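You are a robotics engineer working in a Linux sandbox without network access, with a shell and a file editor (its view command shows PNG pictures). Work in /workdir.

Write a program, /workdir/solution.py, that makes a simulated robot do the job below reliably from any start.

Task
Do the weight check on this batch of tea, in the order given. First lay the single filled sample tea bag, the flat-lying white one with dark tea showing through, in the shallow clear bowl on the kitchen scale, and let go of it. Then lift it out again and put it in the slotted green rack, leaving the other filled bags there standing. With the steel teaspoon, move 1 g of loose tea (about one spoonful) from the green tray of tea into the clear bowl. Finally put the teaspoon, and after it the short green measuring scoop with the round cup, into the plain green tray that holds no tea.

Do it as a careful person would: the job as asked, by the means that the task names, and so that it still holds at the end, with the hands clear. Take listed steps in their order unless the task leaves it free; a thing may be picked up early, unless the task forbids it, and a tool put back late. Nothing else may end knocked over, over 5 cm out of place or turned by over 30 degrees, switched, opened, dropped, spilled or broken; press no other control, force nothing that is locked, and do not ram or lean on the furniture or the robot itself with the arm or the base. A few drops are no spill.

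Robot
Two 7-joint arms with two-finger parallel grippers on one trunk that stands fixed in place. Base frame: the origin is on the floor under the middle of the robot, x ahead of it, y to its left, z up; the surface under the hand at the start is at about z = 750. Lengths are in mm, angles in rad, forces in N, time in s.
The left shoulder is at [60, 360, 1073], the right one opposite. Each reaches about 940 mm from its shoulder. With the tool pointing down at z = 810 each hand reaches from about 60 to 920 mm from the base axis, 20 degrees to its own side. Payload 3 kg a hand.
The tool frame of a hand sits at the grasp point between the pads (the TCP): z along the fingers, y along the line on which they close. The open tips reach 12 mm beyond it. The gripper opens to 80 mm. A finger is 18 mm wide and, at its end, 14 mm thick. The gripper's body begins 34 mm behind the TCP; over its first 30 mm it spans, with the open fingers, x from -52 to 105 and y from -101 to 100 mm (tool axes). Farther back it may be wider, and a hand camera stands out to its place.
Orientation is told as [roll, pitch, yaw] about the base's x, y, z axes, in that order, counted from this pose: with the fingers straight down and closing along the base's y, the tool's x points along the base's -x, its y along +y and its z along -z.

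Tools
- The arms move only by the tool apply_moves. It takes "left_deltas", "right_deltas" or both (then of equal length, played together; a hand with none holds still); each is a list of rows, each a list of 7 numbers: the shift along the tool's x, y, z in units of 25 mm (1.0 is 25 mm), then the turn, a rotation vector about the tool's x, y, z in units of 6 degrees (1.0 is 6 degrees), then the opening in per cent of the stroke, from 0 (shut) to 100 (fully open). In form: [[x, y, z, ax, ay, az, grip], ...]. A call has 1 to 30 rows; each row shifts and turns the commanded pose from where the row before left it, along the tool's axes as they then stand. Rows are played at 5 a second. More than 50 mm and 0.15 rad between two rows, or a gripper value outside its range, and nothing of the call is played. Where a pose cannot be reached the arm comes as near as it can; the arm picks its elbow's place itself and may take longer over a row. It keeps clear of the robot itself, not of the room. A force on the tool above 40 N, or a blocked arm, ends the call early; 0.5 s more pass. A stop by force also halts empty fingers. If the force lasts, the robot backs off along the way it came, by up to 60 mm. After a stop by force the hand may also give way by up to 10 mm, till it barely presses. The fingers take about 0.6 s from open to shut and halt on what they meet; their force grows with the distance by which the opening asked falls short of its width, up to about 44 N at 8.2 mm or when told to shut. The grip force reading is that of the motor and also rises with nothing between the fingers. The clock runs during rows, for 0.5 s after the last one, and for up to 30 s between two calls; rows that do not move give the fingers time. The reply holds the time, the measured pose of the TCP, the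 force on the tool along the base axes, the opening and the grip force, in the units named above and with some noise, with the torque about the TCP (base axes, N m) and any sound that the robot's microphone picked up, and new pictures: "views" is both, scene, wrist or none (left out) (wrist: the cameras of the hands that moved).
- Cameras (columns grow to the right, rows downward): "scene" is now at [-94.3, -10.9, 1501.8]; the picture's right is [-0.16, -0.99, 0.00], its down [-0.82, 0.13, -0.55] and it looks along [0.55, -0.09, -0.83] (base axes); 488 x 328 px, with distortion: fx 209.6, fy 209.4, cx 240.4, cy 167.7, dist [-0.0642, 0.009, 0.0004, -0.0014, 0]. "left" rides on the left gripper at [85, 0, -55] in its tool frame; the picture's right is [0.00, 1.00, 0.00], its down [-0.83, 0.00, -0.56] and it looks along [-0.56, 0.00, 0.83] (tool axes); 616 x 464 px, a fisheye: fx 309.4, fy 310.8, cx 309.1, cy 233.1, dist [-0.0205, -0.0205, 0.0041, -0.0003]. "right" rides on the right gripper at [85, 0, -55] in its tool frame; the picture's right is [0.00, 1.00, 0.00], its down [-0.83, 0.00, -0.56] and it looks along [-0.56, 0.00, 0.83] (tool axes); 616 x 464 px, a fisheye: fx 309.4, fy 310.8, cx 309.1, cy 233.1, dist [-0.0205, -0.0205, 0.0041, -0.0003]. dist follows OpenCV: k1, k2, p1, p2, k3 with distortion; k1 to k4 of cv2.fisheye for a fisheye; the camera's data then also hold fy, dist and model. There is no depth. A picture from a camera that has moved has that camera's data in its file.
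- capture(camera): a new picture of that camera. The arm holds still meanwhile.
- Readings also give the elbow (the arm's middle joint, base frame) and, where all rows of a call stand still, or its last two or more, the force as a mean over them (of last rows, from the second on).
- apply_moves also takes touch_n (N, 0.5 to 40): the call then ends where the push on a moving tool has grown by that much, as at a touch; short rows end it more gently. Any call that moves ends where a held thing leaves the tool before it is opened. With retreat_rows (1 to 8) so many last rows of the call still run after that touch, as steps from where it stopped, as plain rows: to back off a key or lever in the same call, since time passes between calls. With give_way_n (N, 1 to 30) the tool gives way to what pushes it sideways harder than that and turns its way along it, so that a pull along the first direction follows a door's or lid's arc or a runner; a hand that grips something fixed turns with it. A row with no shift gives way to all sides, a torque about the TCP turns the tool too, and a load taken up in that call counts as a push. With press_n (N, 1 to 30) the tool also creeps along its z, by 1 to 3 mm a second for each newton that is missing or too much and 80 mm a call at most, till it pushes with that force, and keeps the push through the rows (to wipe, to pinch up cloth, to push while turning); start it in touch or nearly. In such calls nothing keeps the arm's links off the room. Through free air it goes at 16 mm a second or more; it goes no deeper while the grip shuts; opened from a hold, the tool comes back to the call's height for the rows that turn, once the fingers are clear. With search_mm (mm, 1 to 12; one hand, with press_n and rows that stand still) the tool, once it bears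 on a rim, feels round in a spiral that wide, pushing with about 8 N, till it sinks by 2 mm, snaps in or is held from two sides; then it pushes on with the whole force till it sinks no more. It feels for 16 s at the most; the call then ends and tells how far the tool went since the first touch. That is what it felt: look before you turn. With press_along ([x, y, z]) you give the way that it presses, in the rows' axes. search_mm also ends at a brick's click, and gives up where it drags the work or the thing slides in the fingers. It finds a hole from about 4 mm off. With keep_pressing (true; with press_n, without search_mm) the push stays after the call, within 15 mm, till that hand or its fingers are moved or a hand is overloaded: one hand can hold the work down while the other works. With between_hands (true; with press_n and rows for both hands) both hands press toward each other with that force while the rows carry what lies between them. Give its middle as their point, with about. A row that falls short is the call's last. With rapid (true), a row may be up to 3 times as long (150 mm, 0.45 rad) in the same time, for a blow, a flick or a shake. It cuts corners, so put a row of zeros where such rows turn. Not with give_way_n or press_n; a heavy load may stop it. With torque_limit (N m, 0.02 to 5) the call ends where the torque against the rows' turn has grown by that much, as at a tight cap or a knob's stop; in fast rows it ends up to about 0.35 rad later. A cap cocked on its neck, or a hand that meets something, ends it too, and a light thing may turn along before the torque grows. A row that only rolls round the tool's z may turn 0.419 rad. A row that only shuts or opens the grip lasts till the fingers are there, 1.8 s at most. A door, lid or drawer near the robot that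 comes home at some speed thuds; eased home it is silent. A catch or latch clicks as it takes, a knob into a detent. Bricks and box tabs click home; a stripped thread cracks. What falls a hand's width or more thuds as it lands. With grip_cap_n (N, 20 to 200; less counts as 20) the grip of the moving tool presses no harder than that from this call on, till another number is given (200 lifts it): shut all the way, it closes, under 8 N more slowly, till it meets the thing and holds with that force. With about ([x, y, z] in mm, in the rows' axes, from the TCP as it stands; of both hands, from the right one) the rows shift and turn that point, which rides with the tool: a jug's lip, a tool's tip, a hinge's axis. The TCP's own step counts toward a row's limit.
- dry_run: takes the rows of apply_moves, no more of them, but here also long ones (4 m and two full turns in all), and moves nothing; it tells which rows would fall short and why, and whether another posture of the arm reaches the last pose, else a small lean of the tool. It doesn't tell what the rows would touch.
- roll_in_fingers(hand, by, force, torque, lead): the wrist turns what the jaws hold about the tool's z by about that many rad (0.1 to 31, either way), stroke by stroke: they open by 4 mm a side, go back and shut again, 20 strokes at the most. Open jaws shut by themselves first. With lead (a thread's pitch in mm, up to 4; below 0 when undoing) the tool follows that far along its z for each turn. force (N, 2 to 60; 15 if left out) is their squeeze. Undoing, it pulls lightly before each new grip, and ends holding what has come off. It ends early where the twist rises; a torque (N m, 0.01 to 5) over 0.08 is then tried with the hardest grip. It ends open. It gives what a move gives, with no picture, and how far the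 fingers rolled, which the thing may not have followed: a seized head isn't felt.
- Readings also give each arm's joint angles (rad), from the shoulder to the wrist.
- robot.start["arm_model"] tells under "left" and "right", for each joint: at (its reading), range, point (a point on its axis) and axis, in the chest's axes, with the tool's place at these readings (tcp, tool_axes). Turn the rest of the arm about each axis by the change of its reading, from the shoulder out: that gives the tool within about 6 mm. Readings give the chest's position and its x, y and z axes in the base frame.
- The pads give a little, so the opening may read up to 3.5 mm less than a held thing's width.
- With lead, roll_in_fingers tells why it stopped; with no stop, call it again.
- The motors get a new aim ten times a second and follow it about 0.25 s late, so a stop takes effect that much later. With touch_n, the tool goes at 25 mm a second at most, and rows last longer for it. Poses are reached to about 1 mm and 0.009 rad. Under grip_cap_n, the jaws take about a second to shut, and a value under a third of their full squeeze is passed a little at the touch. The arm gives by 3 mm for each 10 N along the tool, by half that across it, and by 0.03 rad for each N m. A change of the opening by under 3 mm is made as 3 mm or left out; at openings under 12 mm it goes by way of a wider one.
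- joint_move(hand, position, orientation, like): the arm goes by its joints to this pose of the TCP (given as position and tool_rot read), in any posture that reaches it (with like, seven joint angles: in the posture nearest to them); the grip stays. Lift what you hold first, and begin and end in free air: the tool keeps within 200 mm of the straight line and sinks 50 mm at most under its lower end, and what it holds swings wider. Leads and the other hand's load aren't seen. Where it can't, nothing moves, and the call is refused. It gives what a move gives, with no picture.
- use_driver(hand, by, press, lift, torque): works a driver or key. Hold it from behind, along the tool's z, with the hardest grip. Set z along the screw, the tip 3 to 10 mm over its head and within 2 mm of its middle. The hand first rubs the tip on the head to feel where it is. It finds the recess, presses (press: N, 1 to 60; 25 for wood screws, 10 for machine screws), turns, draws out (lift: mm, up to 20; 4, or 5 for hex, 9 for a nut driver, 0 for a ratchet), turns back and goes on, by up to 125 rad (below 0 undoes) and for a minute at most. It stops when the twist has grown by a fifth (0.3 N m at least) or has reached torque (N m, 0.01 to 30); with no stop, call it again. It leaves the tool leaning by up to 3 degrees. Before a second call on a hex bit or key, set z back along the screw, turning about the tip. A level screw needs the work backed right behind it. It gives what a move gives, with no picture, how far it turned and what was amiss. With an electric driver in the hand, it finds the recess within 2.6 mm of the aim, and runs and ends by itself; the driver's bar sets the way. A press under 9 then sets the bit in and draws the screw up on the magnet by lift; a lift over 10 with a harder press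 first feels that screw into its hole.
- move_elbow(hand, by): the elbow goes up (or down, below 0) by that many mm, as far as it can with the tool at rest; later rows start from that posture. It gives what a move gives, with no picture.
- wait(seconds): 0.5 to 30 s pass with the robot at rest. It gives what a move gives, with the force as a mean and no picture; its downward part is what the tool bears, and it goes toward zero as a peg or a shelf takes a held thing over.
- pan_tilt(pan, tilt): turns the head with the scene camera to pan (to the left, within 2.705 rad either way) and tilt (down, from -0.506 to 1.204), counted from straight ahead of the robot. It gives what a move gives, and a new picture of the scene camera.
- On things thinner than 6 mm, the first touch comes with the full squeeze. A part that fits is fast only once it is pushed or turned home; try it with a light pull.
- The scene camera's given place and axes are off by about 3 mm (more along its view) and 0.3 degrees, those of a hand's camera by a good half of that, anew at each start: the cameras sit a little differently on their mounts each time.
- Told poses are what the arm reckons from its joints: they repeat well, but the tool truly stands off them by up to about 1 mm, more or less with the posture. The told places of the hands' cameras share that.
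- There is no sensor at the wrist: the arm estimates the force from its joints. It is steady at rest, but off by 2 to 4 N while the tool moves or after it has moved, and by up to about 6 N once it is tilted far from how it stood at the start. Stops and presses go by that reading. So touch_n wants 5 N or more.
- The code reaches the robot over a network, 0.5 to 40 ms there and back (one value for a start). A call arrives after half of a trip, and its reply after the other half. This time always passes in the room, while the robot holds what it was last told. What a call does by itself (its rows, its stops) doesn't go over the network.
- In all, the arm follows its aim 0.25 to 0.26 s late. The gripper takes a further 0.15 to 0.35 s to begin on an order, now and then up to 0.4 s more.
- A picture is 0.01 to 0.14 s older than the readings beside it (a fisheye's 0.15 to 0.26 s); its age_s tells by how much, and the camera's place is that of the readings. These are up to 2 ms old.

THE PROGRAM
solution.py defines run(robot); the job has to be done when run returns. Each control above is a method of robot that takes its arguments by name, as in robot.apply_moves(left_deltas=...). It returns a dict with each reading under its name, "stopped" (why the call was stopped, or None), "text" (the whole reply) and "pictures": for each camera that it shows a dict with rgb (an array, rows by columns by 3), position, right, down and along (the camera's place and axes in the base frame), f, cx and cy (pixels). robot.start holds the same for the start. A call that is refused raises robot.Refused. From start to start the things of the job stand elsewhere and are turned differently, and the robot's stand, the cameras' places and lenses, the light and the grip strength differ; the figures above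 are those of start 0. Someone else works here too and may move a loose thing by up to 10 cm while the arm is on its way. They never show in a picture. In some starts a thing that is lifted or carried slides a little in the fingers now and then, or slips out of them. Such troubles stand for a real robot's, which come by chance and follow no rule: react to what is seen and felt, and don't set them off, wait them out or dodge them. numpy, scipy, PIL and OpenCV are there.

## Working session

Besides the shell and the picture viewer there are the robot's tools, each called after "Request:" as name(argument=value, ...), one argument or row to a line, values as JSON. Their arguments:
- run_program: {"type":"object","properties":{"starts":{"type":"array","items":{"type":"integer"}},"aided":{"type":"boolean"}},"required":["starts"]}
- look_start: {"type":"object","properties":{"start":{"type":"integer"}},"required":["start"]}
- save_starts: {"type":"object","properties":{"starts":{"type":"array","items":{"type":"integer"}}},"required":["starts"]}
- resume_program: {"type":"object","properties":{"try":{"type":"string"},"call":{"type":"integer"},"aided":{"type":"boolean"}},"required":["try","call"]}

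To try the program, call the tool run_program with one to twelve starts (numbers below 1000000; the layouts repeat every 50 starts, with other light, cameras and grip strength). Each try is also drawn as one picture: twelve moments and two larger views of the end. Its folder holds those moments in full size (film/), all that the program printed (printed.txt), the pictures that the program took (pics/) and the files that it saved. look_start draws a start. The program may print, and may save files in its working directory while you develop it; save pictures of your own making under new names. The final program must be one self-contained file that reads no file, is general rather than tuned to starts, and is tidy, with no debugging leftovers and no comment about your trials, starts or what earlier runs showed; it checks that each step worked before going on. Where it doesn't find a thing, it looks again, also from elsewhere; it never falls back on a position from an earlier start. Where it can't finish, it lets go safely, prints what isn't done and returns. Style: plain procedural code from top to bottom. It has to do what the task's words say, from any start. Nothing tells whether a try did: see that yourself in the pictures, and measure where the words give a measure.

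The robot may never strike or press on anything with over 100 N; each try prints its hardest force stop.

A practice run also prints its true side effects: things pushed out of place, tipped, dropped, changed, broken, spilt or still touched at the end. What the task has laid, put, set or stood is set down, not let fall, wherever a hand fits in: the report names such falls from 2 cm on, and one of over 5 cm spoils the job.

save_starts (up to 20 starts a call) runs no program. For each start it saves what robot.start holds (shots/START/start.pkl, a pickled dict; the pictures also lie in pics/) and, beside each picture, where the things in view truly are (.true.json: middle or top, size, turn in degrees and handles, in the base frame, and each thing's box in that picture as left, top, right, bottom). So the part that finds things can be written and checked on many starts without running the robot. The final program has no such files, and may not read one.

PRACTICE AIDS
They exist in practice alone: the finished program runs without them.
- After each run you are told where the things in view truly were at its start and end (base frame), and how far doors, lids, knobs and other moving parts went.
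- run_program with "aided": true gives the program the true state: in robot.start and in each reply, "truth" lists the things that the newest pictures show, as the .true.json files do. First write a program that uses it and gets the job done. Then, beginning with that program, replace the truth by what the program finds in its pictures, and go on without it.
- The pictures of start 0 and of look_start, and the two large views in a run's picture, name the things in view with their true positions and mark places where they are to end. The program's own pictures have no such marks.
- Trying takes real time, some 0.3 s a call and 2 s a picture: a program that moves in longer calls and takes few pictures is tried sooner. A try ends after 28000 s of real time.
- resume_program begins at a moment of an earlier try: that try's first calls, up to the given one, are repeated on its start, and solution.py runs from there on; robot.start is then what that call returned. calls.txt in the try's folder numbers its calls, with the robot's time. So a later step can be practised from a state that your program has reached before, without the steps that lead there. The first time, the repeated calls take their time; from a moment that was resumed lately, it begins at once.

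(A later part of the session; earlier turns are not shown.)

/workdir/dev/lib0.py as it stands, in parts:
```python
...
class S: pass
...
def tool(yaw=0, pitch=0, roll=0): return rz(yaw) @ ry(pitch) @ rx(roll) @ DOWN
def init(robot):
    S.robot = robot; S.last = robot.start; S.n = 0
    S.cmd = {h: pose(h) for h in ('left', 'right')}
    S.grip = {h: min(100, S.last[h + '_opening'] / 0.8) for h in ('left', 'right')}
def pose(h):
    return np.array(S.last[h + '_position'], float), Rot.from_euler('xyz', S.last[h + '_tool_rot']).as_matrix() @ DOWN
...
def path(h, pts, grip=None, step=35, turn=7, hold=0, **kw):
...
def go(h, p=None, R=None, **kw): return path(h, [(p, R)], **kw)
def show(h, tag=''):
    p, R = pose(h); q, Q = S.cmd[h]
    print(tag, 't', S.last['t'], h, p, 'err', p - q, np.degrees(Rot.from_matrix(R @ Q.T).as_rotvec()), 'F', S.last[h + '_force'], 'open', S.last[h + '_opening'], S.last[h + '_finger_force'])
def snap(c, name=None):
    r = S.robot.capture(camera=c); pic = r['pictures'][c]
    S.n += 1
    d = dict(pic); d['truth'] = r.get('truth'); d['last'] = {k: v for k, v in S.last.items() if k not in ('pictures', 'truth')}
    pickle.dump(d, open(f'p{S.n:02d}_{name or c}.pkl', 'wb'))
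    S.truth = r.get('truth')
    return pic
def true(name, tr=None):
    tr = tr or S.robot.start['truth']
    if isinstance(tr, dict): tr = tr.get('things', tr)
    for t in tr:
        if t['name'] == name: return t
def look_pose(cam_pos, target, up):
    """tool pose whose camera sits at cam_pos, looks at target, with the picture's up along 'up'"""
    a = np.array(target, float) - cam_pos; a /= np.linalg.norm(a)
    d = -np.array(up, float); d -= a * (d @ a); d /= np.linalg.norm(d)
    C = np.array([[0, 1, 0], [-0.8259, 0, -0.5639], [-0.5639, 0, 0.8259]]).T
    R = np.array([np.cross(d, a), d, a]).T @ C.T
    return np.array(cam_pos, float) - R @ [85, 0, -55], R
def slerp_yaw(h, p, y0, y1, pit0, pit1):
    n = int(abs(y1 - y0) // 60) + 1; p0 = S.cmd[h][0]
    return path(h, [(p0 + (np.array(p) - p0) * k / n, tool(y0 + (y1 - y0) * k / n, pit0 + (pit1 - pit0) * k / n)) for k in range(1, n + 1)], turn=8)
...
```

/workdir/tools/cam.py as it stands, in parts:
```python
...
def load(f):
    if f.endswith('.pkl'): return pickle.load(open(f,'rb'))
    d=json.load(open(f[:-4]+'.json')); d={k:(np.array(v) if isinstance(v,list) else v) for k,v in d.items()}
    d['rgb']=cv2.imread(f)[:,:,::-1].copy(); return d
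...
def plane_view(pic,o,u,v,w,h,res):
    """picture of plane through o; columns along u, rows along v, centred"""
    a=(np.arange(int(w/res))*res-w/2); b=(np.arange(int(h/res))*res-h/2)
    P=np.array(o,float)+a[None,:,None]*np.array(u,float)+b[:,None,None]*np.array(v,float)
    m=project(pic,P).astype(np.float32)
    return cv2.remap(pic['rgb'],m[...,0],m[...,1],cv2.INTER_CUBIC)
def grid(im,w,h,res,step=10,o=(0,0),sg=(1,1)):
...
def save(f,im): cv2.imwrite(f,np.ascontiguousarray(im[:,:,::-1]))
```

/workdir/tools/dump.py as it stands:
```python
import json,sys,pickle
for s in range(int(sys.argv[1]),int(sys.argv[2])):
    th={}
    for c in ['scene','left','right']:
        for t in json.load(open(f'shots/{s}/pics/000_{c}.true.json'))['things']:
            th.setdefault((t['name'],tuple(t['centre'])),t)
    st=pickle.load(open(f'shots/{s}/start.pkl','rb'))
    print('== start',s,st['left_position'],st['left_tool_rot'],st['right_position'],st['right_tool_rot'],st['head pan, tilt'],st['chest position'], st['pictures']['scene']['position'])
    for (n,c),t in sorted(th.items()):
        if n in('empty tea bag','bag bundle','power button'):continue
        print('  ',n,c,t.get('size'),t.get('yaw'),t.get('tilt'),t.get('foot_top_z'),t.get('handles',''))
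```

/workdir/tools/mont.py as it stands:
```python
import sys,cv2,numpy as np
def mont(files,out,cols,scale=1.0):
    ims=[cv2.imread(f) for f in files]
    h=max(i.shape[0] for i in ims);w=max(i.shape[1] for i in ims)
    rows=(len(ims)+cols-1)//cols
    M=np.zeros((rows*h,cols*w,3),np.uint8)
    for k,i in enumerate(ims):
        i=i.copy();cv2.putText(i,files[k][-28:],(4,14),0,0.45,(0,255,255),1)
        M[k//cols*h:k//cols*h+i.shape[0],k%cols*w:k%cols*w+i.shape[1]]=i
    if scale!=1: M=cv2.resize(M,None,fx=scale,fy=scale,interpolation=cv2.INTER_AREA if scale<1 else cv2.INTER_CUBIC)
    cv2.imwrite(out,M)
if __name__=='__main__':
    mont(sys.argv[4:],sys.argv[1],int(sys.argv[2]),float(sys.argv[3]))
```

Request:
resume_program(
  try="runs/005_start0",
  call=16,
  aided=true,
)

```text
start 0: the program ran to its end; ended at 139 s after 60 calls; force stops 0; side effects: scale power was changed; scale power was pressed out of turn; teaspoon is still touched; picture: runs/006_start0/film.png
truly, at the start (base frame, mm): sample tea bag middle [540.0, 117.0, 757.0], turned -90.0 degrees; weighing bowl middle [679.0, -264.0, 801.0], turned -90.0 degrees; slotted rack middle [751.0, 315.0, 781.0], turned -90.0 degrees; teaspoon middle [469.0, -115.0, 757.0], turned -93.0 degrees; tea tray middle [752.0, -80.0, 780.0], turned -88.0 degrees; bright green tray middle [741.0, 86.0, 780.0], turned -87.0 degrees; measuring scoop middle [485.0, -246.0, 763.0], turned 167.0 degrees; tare button middle [589.0, -251.0, 772.0], slid to -0.0 (shut 0.0, open 2.0); power button middle [595.0, -231.0, 772.0], slid to -0.0 (shut 0.0, open 2.0); kitchen scale middle [656.0, -258.0, 766.0], turned -105.0 degrees; empty tea bag middle [716.0, -415.0, 797.0]; filled tea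 bag middle [653.0, 223.0, 825.0], turned -89.0 degrees; pink basket middle [697.0, -412.0, 786.0], turned -91.0 degrees; bag bundle middle [745.0, -414.0, 798.0], turned -91.0 degrees; empty tea bag middle [626.0, -402.0, 756.0]; empty tea bag middle [627.0, -406.0, 758.0]
truly, at the end (base frame, mm): sample tea bag middle [540.0, 117.0, 757.0], turned -90.0 degrees; weighing bowl middle [676.0, -265.0, 801.0], turned -88.0 degrees; slotted rack middle [751.0, 315.0, 781.0], turned -90.0 degrees; teaspoon middle [525.0, -205.0, 861.0], turned 2.0 degrees; tea tray middle [752.0, -80.0, 780.0], turned -89.0 degrees; bright green tray middle [741.0, 86.0, 780.0], turned -87.0 degrees; measuring scoop middle [485.0, -246.0, 763.0], turned 167.0 degrees; power button middle [595.0, -231.0, 772.0], slid to -0.0 (shut 0.0, open 2.0); tare button middle [589.0, -251.0, 772.0], slid to -0.0 (shut 0.0, open 2.0); kitchen scale middle [656.0, -258.0, 766.0], turned -105.0 degrees; empty tea bag middle [626.0, -402.0, 756.0]; empty tea bag middle [617.0, -408.0, 754.0]; empty tea bag middle [627.0, -406.0, 758.0]; empty tea bag middle [626.0, -413.0, 755.0]; empty tea bag middle [634.0, -412.0, 756.0]; empty tea bag middle [637.0, -416.0, 757.0]
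truly, parts that move: tare button slides from 0 (shut) to 2 (open) mm: -0 at the start, -0 to -0 on the way, -0 at the end; power button slides from 0 (shut) to 2 (open) mm: -0 at the start, -0 to 1.3 on the way, -0 at the end
   inhand [ 8.5  0.1 13.4] tilt 2 yaw 2.0 open 5.9 22.4 t 38.2
   inhand [ 6.9 -0.6 14.4] tilt 4 yaw 1.0 open 5.6 20.9 t 45.6
   inhand [ 4.7 -0.5 15.7] tilt 11 yaw 1.0 open 5.6 20.4 t 60.4
   inhand [ 4.4  0.1 16.5] tilt 11 yaw 2.0 open 5.6 21.4 t 68.0
   inhand [ 2.9 -0.1 15.7] tilt 12 yaw 2.0 open 5.6 21.0 t 82.2
   inhand [ 3.3 -1.2 16.7] tilt 12 yaw 2.0 open 5.6 20.7 t 89.7
   inhand [ 2.8 -0.2 15.9] tilt 12 yaw 2.0 open 5.6 21.2 t 104.9
   inhand [ 3.5 -0.8 16.7] tilt 12 yaw 2.0 open 5.6 20.4 t 112.4
   inhand [ 3.6  0.5 16.5] tilt 12 yaw 2.0 open 5.6 20.9 t 127.6
   inhand [ 4.2  0.2 16.2] tilt 12 yaw 2.0 open 5.6 20.8 t 135.0
```

```bash
cd /workdir; cat > /tmp/a.py <<'E'
import sys; sys.path.insert(0,'tools')
from cam import *
import glob
r=sys.argv[1]+'/'
rows=[[],[],[]]
for f in sorted(glob.glob(r+'p*.pkl')):
    p=load(f)
    if 'disp' in f: rows[0].append(plane_view(p,[612,-245,776],[0,-1,0],[-1,0,0],90,45,.25))
    if 'after' in f: rows[1].append(plane_view(p,[679,-264,786],[0,-1,0],[-1,0,0],120,120,1/3))
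    if 'over' in f: rows[2].append(cv2.resize(p['rgb'][50:250,219:399],None,fx=2,fy=2,interpolation=cv2.INTER_CUBIC))
save('view/a.png',np.vstack([np.hstack(r) for r in rows]))
E
python3 /tmp/a.py runs/006_start0
```

```text
(no output)
```

View /workdir/view/a.png

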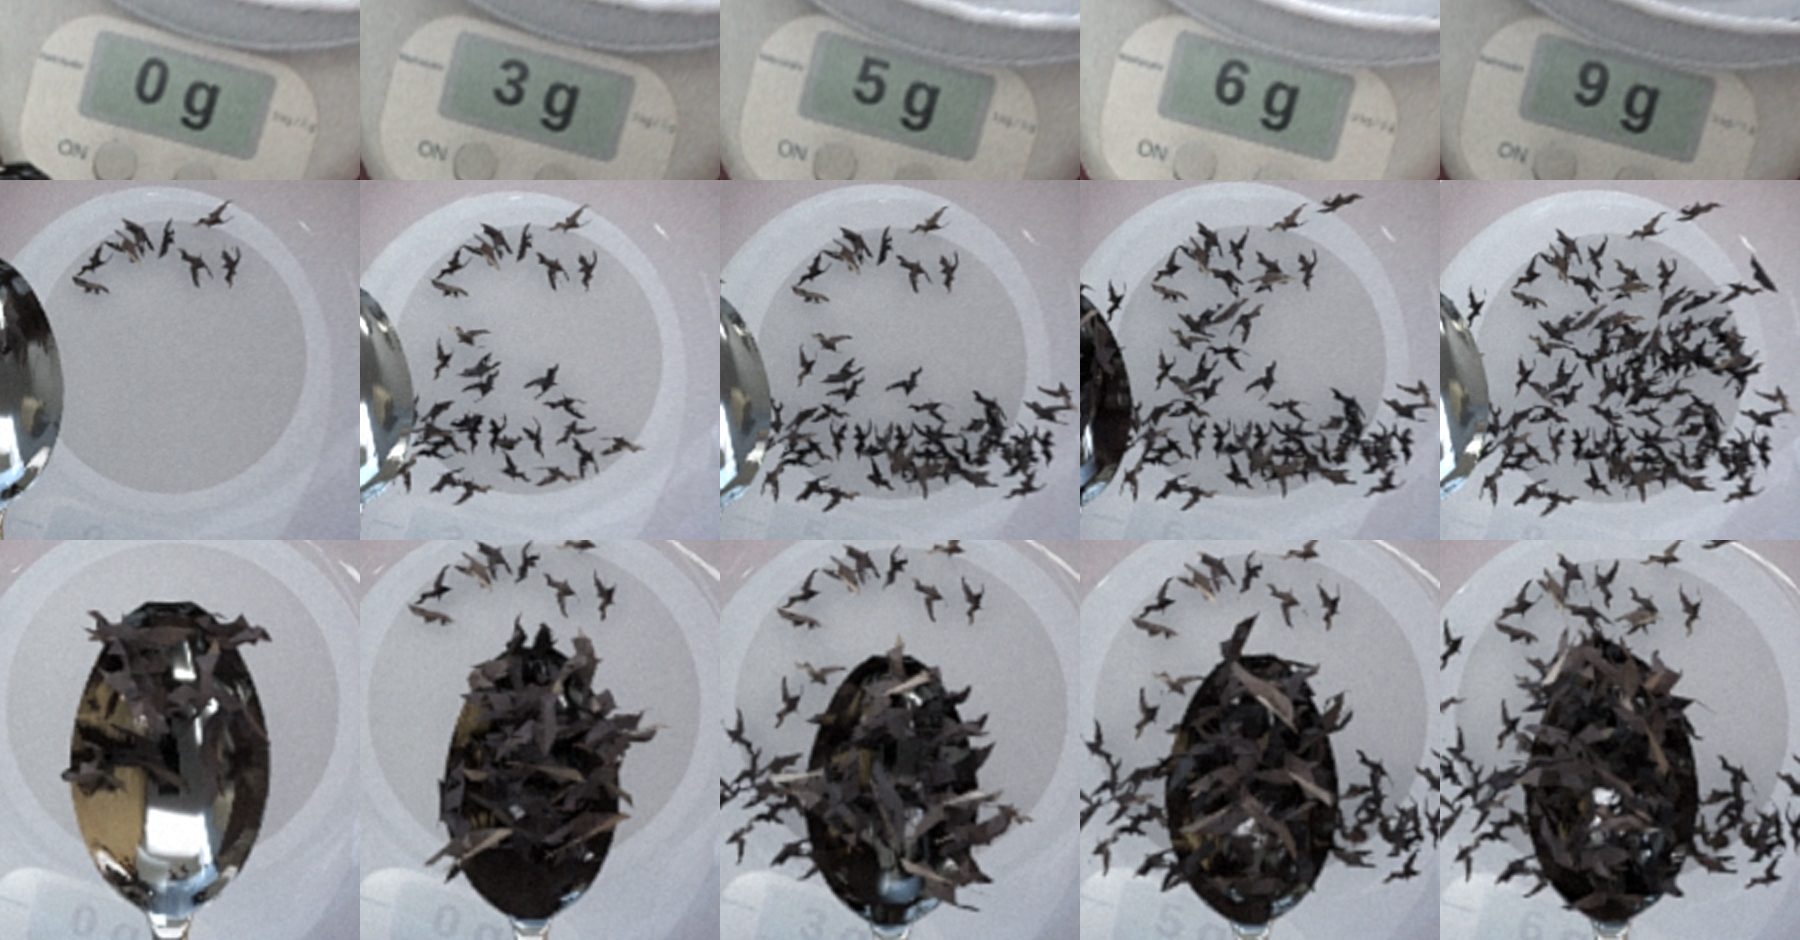

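```bash
cd /workdir
cat > /tmp/a.py <<'E'
import sys; sys.path.insert(0,'tools')
from cam import *
r='runs/002_start0/'
rack=load(r+'p08_rack.pkl'); bag=load(r+'p07_bag.pkl'); side=load(r+'p10_bagside.pkl'); st=load('shots/0/pics/000_left.png')
def top(p,c,w,h,res): return grid(plane_view(p,c,[0,-1,0],[-1,0,0],w,h,res),w,h,res,o=(c[1],c[0]),sg=(-1,-1))
A=top(rack,[580,310,775],340,200,.4);B=top(rack,[580,310,813],340,200,.4)
C=top(st,[580,230,800],340,200,.4);D=top(bag,[540,140,758],170,200,.4);E_=top(side,[540,140,758],170,200,.4)
save('view/a.png',np.vstack([np.hstack([A,B]),np.hstack([C,D,E_])]))
E
python3 /tmp/a.py
```

```text
(no output)
```

View /workdir/view/a.png

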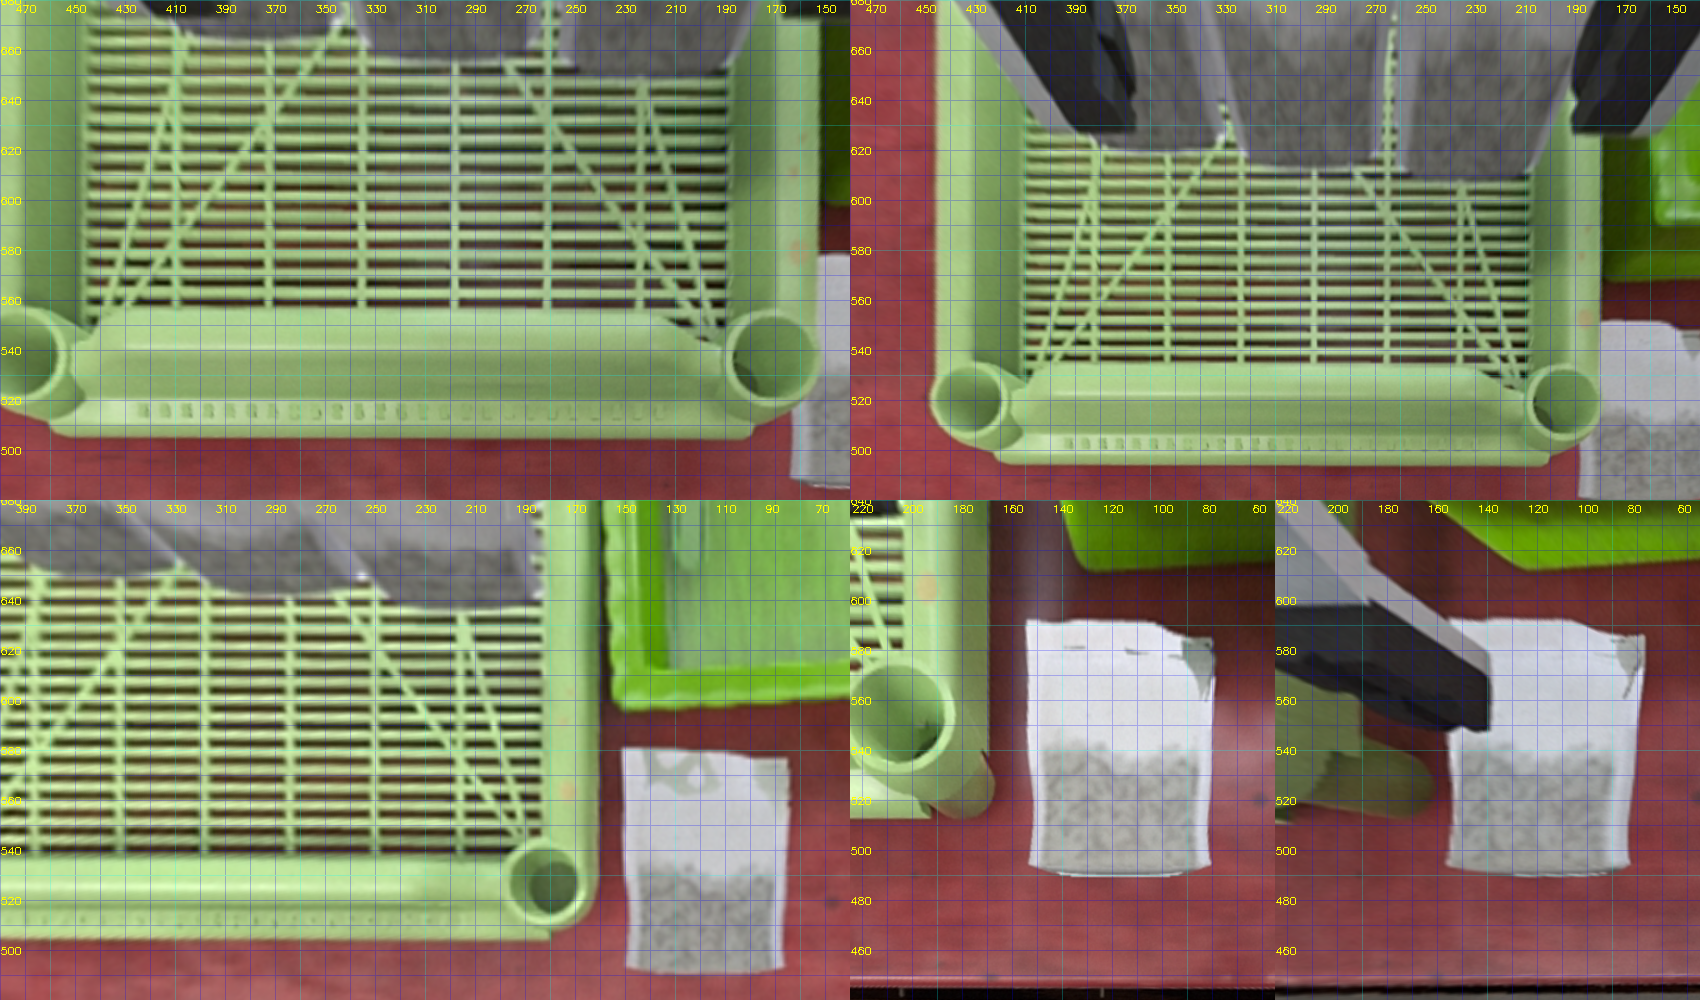

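```bash
cd /workdir; cat > dev/e6.py <<'E'
def probe(h, x, y, z0, z1, R):
    go(h, [x, y, z0], R, step=20)
    go(h, [x, y, z1], R, touch_n=5, step=10); print('probe', x, y, 'tip z', pose(h)[0] - [0, 0, 12], S.last[h + '_force'])
    go(h, [x, y, z0], R, step=20)
def run(robot):
    init(robot)
    go('right', [450, -420, 1000])
    go('left', [530, 280, 900], tool(0), grip=0)
    for x in (520, 541, 545, 549, 553, 558, 566):
        probe('left', x, 250, 832, 780, tool(0))
    go('left', [540, 280, 980])
    slerp_yaw('left', [560, 280, 950], 0, -180, 0, 0); snap('left', 'back')
    go('left', [560, 180, 950]); snap('left', 'back2')
    slerp_yaw('left', [450, 280, 1000], -180, 0, 0, 0)
    go('left', [420, 400, 1050])
    go('right', [450, -200, 950], tool(0, -20)); snap('right', 'x')
    go('right', [480, -250, 800], tool(0, -10)); snap('right', 'bowlside')
    go('right', [430, -250, 800], tool(0, -35)); snap('right', 'bowlside2')
    go('right', [480, -250, 900], tool(0, 0))
    go('right', [540, 117, 900], tool(0)); snap('right', 'bag')
    R = tool(0, -20)
    go('right', [494, 117, 790], R); snap('right', 'bag2')
    go('right', [494, 117, 758], R, touch_n=5, step=10); show('right')
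    go('right', pose('right')[0] + [0, 0, 2], R)
    go('right', grip=0, grip_cap_n=20); go('right', hold=4); show('right'); snap('right', 'endgrip')
    go('right', S.cmd['right'][0] + [-36, 0, 2], R, step=15); show('right'); snap('right', 'pulled'); print(true('sample tea bag', S.truth))
    go('right', grip=80); go('right', [494, 117, 775], R, step=15);  go('right', [500, 117, 766], R, step=15); snap('right', 'mid'); print(true('sample tea bag', S.truth))
    go('right', grip=0); go('right', hold=4); show('right')
    go('right', [500, 117, 880], R); snap('right', 'lifted'); print(true('sample tea bag', S.truth))
    go('right', [679, -264, 880], R); snap('right', 'overbowl'); print(true('sample tea bag', S.truth))
    go('right', [679, -264, 830], R)
    go('right', [679, -264, 795], R, touch_n=5, step=8); show('right'); snap('right', 'inbowl'); print(true('sample tea bag', S.truth))
    go('right', S.cmd['right'][0] + [0, 0, 2], R)
    go('right', grip=80); show('right'); go('right', [679, -264, 880], R); go('right', [720, -264, 900], tool(0)); snap('right', 'laid'); print(true('sample tea bag', S.truth), true('weighing bowl', S.truth))
E
cat dev/lib0.py dev/e6.py > solution.py
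```

```text
(no output)
```

Request:
run_program(
  starts=[0],
  aided=true,
)

```text
start 0: the program ran to its end; ended at 91 s after 66 calls; force stops 2, the hardest at 40 N; side effects: none; picture: runs/007_start0/film.png
truly, at the start (base frame, mm): sample tea bag middle [540.0, 117.0, 757.0], turned -90.0 degrees; weighing bowl middle [679.0, -264.0, 801.0], turned -90.0 degrees; slotted rack middle [751.0, 315.0, 781.0], turned -90.0 degrees; teaspoon middle [469.0, -115.0, 757.0], turned -93.0 degrees; tea tray middle [752.0, -80.0, 780.0], turned -88.0 degrees; bright green tray middle [741.0, 86.0, 780.0], turned -87.0 degrees; measuring scoop middle [485.0, -246.0, 763.0], turned 167.0 degrees; tare button middle [589.0, -251.0, 772.0], slid to -0.0 (shut 0.0, open 2.0); power button middle [595.0, -231.0, 772.0], slid to -0.0 (shut 0.0, open 2.0); kitchen scale middle [656.0, -258.0, 766.0], turned -105.0 degrees; empty tea bag middle [716.0, -415.0, 797.0]; filled tea bag middle [653.0, 223.0, 825.0], turned -89.0 degrees; pink basket middle [697.0, -412.0, 786.0], turned -91.0 degrees; bag bundle middle [745.0, -414.0, 798.0], turned -91.0 degrees; empty tea bag middle [626.0, -402.0, 756.0]; empty tea bag middle [627.0, -406.0, 758.0]
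truly, at the end (base frame, mm): sample tea bag middle [683.0, -260.0, 796.0]; weighing bowl middle [679.0, -264.0, 801.0], turned -90.0 degrees; slotted rack middle [752.0, 315.0, 781.0], turned -90.0 degrees; teaspoon middle [469.0, -115.0, 757.0], turned -93.0 degrees; tea tray middle [752.0, -80.0, 780.0], turned -88.0 degrees; bright green tray middle [741.0, 86.0, 780.0], turned -87.0 degrees; measuring scoop middle [485.0, -246.0, 763.0], turned 167.0 degrees; kitchen scale middle [656.0, -258.0, 766.0], turned -105.0 degrees; power button middle [595.0, -231.0, 772.0], slid to -0.0 (shut 0.0, open 2.0); empty tea bag middle [716.0, -415.0, 797.0]; tare button middle [589.0, -251.0, 772.0], slid to -0.0 (shut 0.0, open 2.0); bag bundle middle [745.0, -414.0, 798.0], turned -91.0 degrees; bag bundle middle [770.0, -414.0, 798.0], turned -92.0 degrees; pink basket middle [697.0, -412.0, 786.0], turned -91.0 degrees; bag bundle middle [796.0, -415.0, 798.0], turned -91.0 degrees; bag bundle middle [821.0, -415.0, 798.0], turned -92.0 degrees
truly, parts that move: tare button slides from 0 (shut) to 2 (open) mm: -0 at the start, -0 to -0 on the way, -0 at the end; power button slides from 0 (shut) to 2 (open) mm: -0 at the start, -0 to -0 on the way, -0 at the end
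 far along as the tool got
probe 558 250 tip z [558.  250.2 775.7] [-3.1, 1.1, 1.3]
STOP stopped in row 6 (left hand): the force on the tool changed by as much as was asked; the commanded pose now lies on the row's line, as far along as the tool got
probe 566 250 tip z [566.1 249.9 775.5] [0.2, 0.8, 1.9]
STOP stopped in row 4 (right hand): the force on the tool passed its limit at 40 N (the readings are from after the stop); the commanded pose is now the measured one
 t 59.5 right [494.5 117.3 765. ] err [0. 0. 0.] [0. 0. 0.] F [-3.0, -1.9, 0.2] open 80.1 0.0
 t 67.2 right [494.8 117.6 766.8] err [ 0.3  0.3 -0.2] [-0.1  0.2  0.2] F [-0.8, 0.4, -2.1] open 2.1 21.4
 t 68.4 right [459.6 117.4 768.8] err [ 1.1  0.1 -0.2] [-0.1  0.2  0.2] F [-1.5, -0.9, -0.7] open 2.1 21.8
{'name': 'sample tea bag', 'centre': [500.0, 110.0, 764.0], 'corners': [[554.0, 134.0, 754.0], [475.0, 128.0, 778.0], [451.0, 117.0, 759.0], [531.0, 62.0, 761.0]], 'top_z': 784.0}
{'name': 'sample tea bag', 'centre': [506.0, 118.0, 757.0], 'corners': [[562.0, 150.0, 754.0], [457.0, 146.0, 752.0], [452.0, 100.0, 757.0], [551.0, 74.0, 754.0]], 'top_z': 776.0}
 t 78.7 right [500.8 117.2 765.9] err [ 0.8  0.2 -0.1] [-0.2  0.1  0.1] F [-0.7, -0.4, 0.7] open 2.1 22.4
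{'name': 'sample tea bag', 'centre': [503.0, 117.0, 880.0], 'corners': [[555.0, 126.0, 866.0], [455.0, 136.0, 885.0], [457.0, 101.0, 873.0], [547.0, 100.0, 893.0]], 'top_z': 902.0}
{'name': 'sample tea bag', 'centre': [682.0, -264.0, 881.0], 'corners': [[736.0, -260.0, 870.0], [634.0, -244.0, 885.0], [635.0, -280.0, 874.0], [722.0, -283.0, 898.0]], 'top_z': 902.0}
STOP stopped in row 5 (right hand): the force on the tool changed by as much as was asked; the commanded pose now lies on the row's line, as far along as the tool got
 t 86.3 right [ 679.4 -263.7  800.7] err [0. 0. 0.] [0. 0. 0.] F [0.9, -0.3, -0.2] open 2.1 22.6
{'name': 'sample tea bag', 'centre': [682.0, -263.0, 802.0], 'corners': [[735.0, -254.0, 790.0], [634.0, -245.0, 809.0], [633.0, -279.0, 795.0], [724.0, -281.0, 807.0]], 'top_z': 823.0}
 t 88.6 right [ 679.4 -264.1  802.2] err [ 0.  -0.4 -0.5] [0.3 0.  0.1] F [-1.2, -1.2, -1.3] open 80.1 0.1
{'name': 'sample tea bag', 'centre': [683.0, -260.0, 796.0], 'corners': [[737.0, -228.0, 800.0], [634.0, -231.0, 787.0], [627.0, -281.0, 789.0], [729.0, -302.0, 796.0]], 'top_z': 810.0} {'name': 'weighing bowl', 'centre': [679.0, -264.0, 801.0], 'size': [159.0, 159.0, 38.0], 'yaw': -90.0, 'tilt': 0, 'foot_top_z': [782.0, 820.0]}
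```

```bash
cd /workdir; grep -v ^STOP runs/007_start0/printed.txt | head -7; grep -c limit runs/007_start0/printed.txt; python3 tools/mont.py view/a.png 4 0.75 $(ls runs/007_start0/pics/*.png | sed -n '4,5p;7,8p;10,17p')
```

```text
probe 520 250 tip z [520.3 250.  813.8] [0.4, 0.1, 1.7]
probe 541 250 tip z [540.5 250.4 813.6] [0.1, -0.8, 1.0]
probe 545 250 tip z [544.6 250.1 813.7] [-1.3, -0.9, 1.4]
probe 549 250 tip z [550.  249.7 775.9] [1.1, 2.2, -0.2]
probe 553 250 tip z [553.  249.9 775.7] [-0.7, 3.7, 1.2]
probe 558 250 tip z [558.  250.2 775.7] [-3.1, 1.1, 1.3]
probe 566 250 tip z [566.1 249.9 775.5] [0.2, 0.8, 1.9]
2
```

View /workdir/view/a.png

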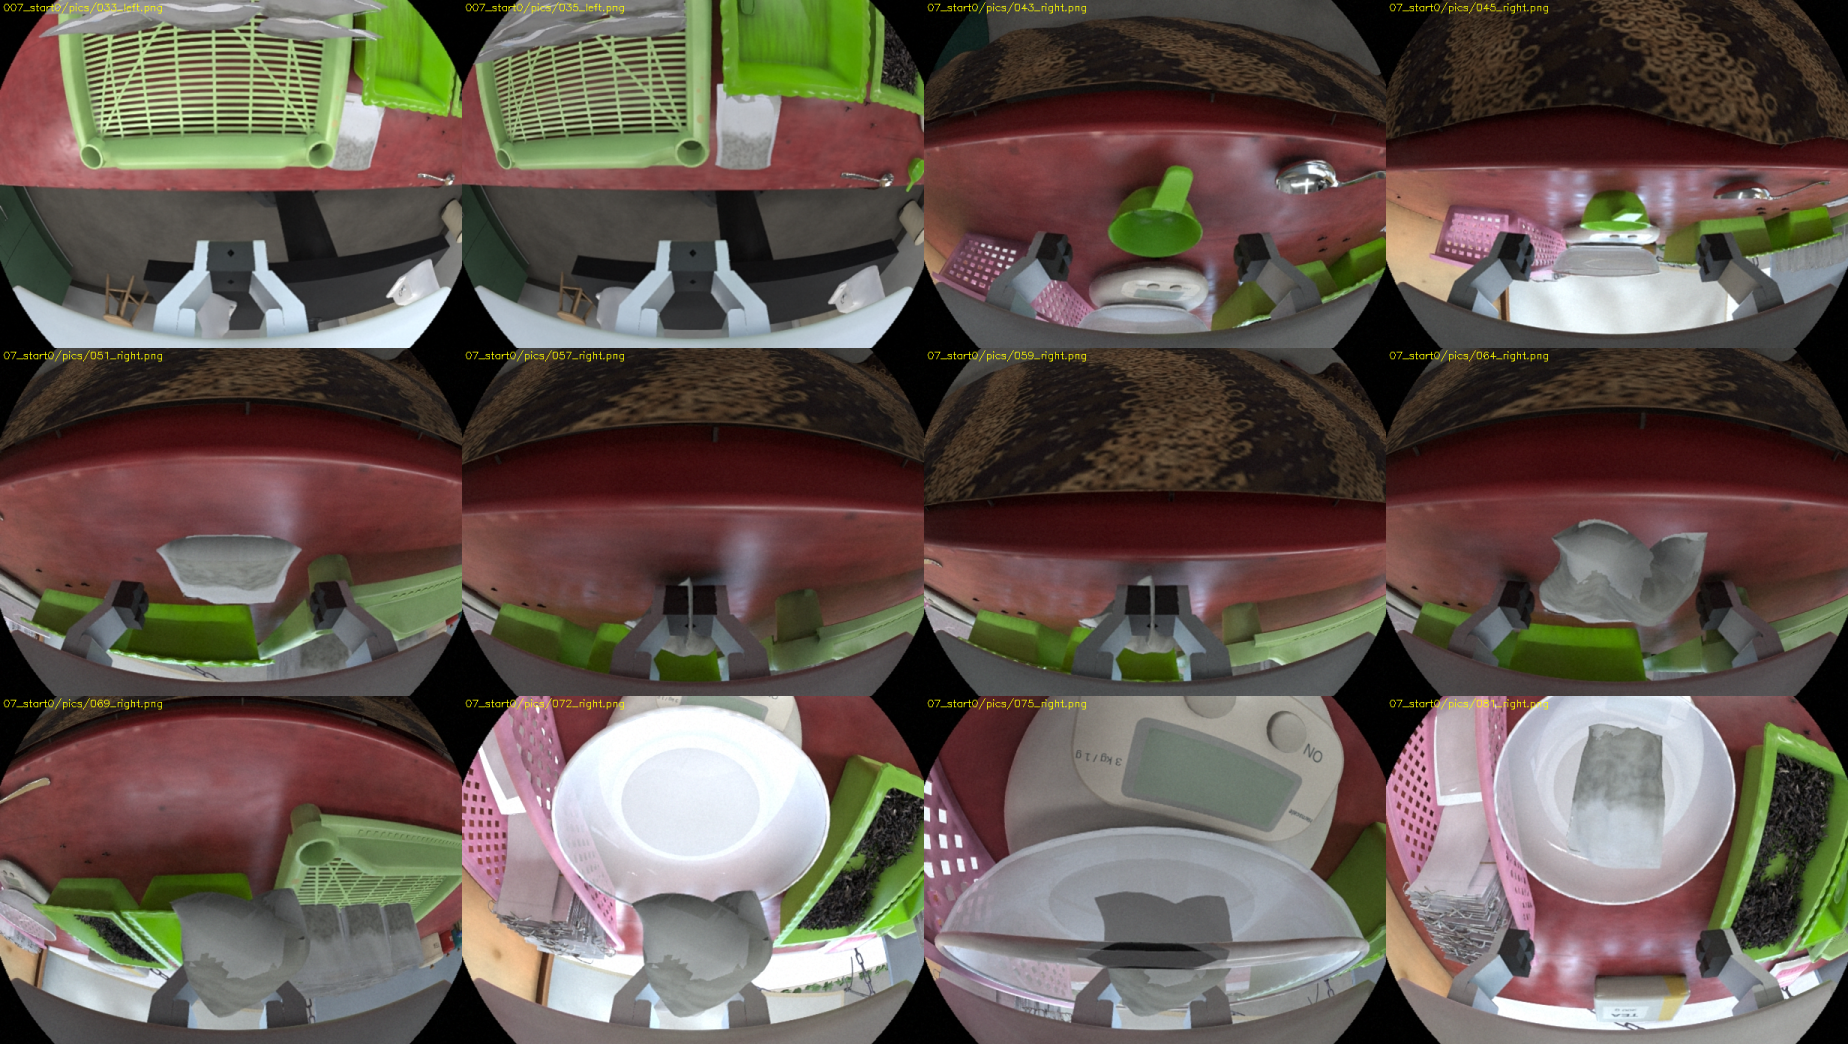

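```bash
cd /workdir
cat > dev/e7.py <<'E'
def bag(tag):
    snap('right', tag); t = true('sample tea bag', S.truth); print(tag, t and {k: t[k] for k in t if k != 'name'})
def pinch(p, R, opening, z):
    go('right', [p[0], p[1], z + 50], R, grip=opening)
    go('right', [p[0], p[1], z + 10], R, step=20)
    go('right', [p[0], p[1], z], R, step=3, touch_n=6); show('right', 'down')
    go('right', grip=0, grip_cap_n=20); go('right', hold=3); show('right', 'shut')
def run(robot):
    init(robot)
    p, R = look_pose(np.array([400, 400, 900.]), [520, 60, 830], [0, 0, -1])
    go('left', [400, 400, 1050]); go('left', None, tool(-70)); go('left', p, R); show('left')
    go('right', [500, 0, 950], tool(0))
    R = tool(25, -15)
    pinch([510, 112], R, 44, 766.5)
    go('right', [510, 112, 800], R, step=15); go('right', [510, 60, 860], R); bag('liftA'); snap('left', 'A')
    go('right', [520, 0, 800], R); go('right', [520, 0, 769], R, step=10); go('right', grip=44); go('right', [520, 0, 800], R, step=15)
    go('right', [560, 0, 880], tool(0)); bag('laidA')
    R = tool(90, 0); c = true('sample tea bag', S.truth)['centre']
    pinch([c[0] - 45, c[1]], R, 44, 764.5) if False else None
    R = tool(0, -10)
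    pinch([c[0] - 15, c[1]], R, 30, 766)
    go('right', [c[0] - 15, c[1], 860], R); bag('liftB'); snap('left', 'B')
    R = tool(90, -10)
    go('right', [600, -150, 880], tool(45, -10)); go('right', [679, -275, 880], R); go('right', [679, -275, 825], R)
    go('right', [679, -275, 806], R, step=4, touch_n=6); show('right'); bag('bowl')
    go('right', grip=44); go('right', [679, -275, 850], R, step=15); go('right', [720, -264, 900], tool(0)); bag('laidB')
    c = true('sample tea bag', S.truth)['centre']
    R = tool(0, -15)
    pinch([c[0], c[1] - 8], R, 44, 801)
    go('right', [c[0], c[1] - 8, 900], R); bag('liftC')
    go('right', [520, 60, 900], R); bag('liftC2'); snap('left', 'C')
    go('left', [350, 520, 1050])
    go('right', [560, 260, 900], R); go('right', [588, 260, 850], R); bag('rack0')
    go('right', [588, 260, 796], R, step=5, touch_n=6); show('right'); bag('rack1')
    go('right', grip=44); go('right', [586, 260, 830], R, step=15); go('right', [560, 260, 930], R); go('right', [600, 260, 930], tool(0)); bag('laidC')
E
cat dev/lib0.py dev/e7.py > solution.py
```

```text
(no output)
```

Request:
run_program(
  starts=[0],
  aided=true,
)

```text
start 0: the program ran to its end; ended at 74 s after 57 calls; force stops 0; side effects: none; picture: runs/008_start0/film.png
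truly, at the start (base frame, mm): sample tea bag middle [540.0, 117.0, 757.0], turned -90.0 degrees; weighing bowl middle [679.0, -264.0, 801.0], turned -90.0 degrees; slotted rack middle [751.0, 315.0, 781.0], turned -90.0 degrees; teaspoon middle [469.0, -115.0, 757.0], turned -93.0 degrees; tea tray middle [752.0, -80.0, 780.0], turned -88.0 degrees; bright green tray middle [741.0, 86.0, 780.0], turned -87.0 degrees; measuring scoop middle [485.0, -246.0, 763.0], turned 167.0 degrees; tare button middle [589.0, -251.0, 772.0], slid to -0.0 (shut 0.0, open 2.0); power button middle [595.0, -231.0, 772.0], slid to -0.0 (shut 0.0, open 2.0); kitchen scale middle [656.0, -258.0, 766.0], turned -105.0 degrees; empty tea bag middle [716.0, -415.0, 797.0]; filled tea bag middle [653.0, 223.0, 825.0], turned -89.0 degrees; pink basket middle [697.0, -412.0, 786.0], turned -91.0 degrees; bag bundle middle [745.0, -414.0, 798.0], turned -91.0 degrees; empty tea bag middle [626.0, -402.0, 756.0]; empty tea bag middle [627.0, -406.0, 758.0]
truly, at the end (base frame, mm): sample tea bag middle [585.0, 266.0, 781.0]; weighing bowl middle [678.0, -263.0, 801.0], turned -90.0 degrees; slotted rack middle [751.0, 315.0, 781.0], turned -90.0 degrees; teaspoon middle [469.0, -115.0, 757.0], turned -93.0 degrees; tea tray middle [752.0, -80.0, 780.0], turned -88.0 degrees; bright green tray middle [741.0, 86.0, 780.0], turned -87.0 degrees; measuring scoop middle [485.0, -246.0, 763.0], turned 167.0 degrees; filled tea bag middle [653.0, 223.0, 825.0], turned -89.0 degrees; filled tea bag middle [660.0, 300.0, 825.0], turned -89.0 degrees; filled tea bag middle [673.0, 224.0, 825.0], turned -90.0 degrees; filled tea bag middle [677.0, 299.0, 826.0], turned -91.0 degrees; filled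 tea bag middle [690.0, 223.0, 824.0], turned -89.0 degrees; filled tea bag middle [697.0, 299.0, 824.0], turned -89.0 degrees; filled tea bag middle [707.0, 222.0, 826.0], turned -90.0 degrees; filled tea bag middle [715.0, 297.0, 825.0], turned -89.0 degrees; filled tea bag middle [667.0, 374.0, 826.0], turned -89.0 degrees
truly, parts that move: tare button slides from 0 (shut) to 2 (open) mm: -0 at the start, -0 to -0 on the way, -0 at the end; power button slides from 0 (shut) to 2 (open) mm: -0 at the start, -0 to -0 on the way, -0 at the end
 far along as the tool got
down t 14.2 right [510.5 112.5 768. ] err [0. 0. 0.] [0. 0. 0.] F [0.4, -1.7, 2.5] open 43.8 0.1
shut t 18.4 right [510.7 112.4 768.7] err [ 0.2 -0.1  0.7] [-0.1 -0.2  0.1] F [-0.3, -0.7, 2.2] open 2.1 23.0
liftA {'centre': [537.0, 66.0, 851.0], 'corners': [[575.0, 33.0, 875.0], [585.0, 107.0, 861.0], [490.0, 77.0, 846.0], [499.0, 30.0, 848.0]], 'top_z': 878.0}
laidA {'centre': [548.0, 14.0, 757.0], 'corners': [[599.0, -23.0, 754.0], [599.0, 54.0, 759.0], [496.0, 45.0, 756.0], [497.0, -24.0, 756.0]], 'top_z': 768.0}
down t 31.9 right [533.6  14.4 767.2] err [0.6 0.4 1.2] [ 0.1 -0.1  0.1] F [-1.0, -0.5, 5.4] open 29.0 0.0
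shut t 35.3 right [534.   14.6 767.9] err [1.  0.6 1.9] [ 0.3 -0.5  0.2] F [0.6, -0.2, 5.1] open 1.8 23.1
liftB {'centre': [547.0, 14.0, 847.0], 'corners': [[594.0, -19.0, 859.0], [591.0, 52.0, 853.0], [501.0, 37.0, 849.0], [508.0, -19.0, 851.0]], 'top_z': 862.0}
 t 43.1 right [ 680.  -275.8  805.6] err [ 1.  -0.8 -0.4] [ 0.1 -0.1  0.3] F [-0.9, -1.8, 3.2] open 1.8 23.1
bowl {'centre': [680.0, -261.0, 797.0], 'corners': [[707.0, -301.0, 798.0], [714.0, -216.0, 812.0], [640.0, -218.0, 806.0], [651.0, -304.0, 803.0]], 'top_z': 815.0}
laidB {'centre': [679.0, -261.0, 793.0], 'corners': [[718.0, -310.0, 793.0], [714.0, -208.0, 797.0], [638.0, -212.0, 799.0], [648.0, -314.0, 792.0]], 'top_z': 803.0}
down t 52.9 right [ 681.3 -269.3  803.2] err [ 2.3 -0.3  2.2] [ 0.1 -0.3  0. ] F [-2.3, -2.1, 5.5] open 43.4 0.0
shut t 57.4 right [ 681.4 -269.5  803.8] err [ 2.4 -0.5  2.8] [ 0.1 -0.6  0.3] F [-0.2, -1.6, 9.1] open 1.8 22.2
liftC {'centre': [680.0, -263.0, 886.0], 'corners': [[714.0, -298.0, 890.0], [707.0, -226.0, 891.0], [663.0, -215.0, 893.0], [652.0, -298.0, 898.0]], 'top_z': 902.0}
liftC2 {'centre': [520.0, 65.0, 886.0], 'corners': [[554.0, 30.0, 890.0], [547.0, 102.0, 891.0], [504.0, 112.0, 894.0], [491.0, 29.0, 896.0]], 'top_z': 902.0}
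rack0 {'centre': [587.0, 266.0, 838.0], 'corners': [[621.0, 231.0, 841.0], [616.0, 302.0, 843.0], [571.0, 313.0, 847.0], [557.0, 231.0, 848.0]], 'top_z': 853.0}
 t 69.0 right [586.5 258.9 798.2] err [-1.5 -1.1  2.2] [ 0.2 -0.4  0.3] F [-1.0, -0.3, 2.7] open 1.8 22.4
rack1 {'centre': [588.0, 266.0, 787.0], 'corners': [[620.0, 230.0, 790.0], [619.0, 300.0, 791.0], [574.0, 312.0, 801.0], [560.0, 231.0, 798.0]], 'top_z': 804.0}
laidC {'centre': [585.0, 266.0, 781.0], 'corners': [[624.0, 217.0, 781.0], [620.0, 318.0, 778.0], [545.0, 316.0, 781.0], [552.0, 213.0, 782.0]], 'top_z': 790.0}
```

```bash
cd /workdir; python3 tools/mont.py view/a.png 4 0.75 $(ls runs/008_start0/pics/*.png | sed -n '4,10p;12,16p')
```

```text
(no output)
```

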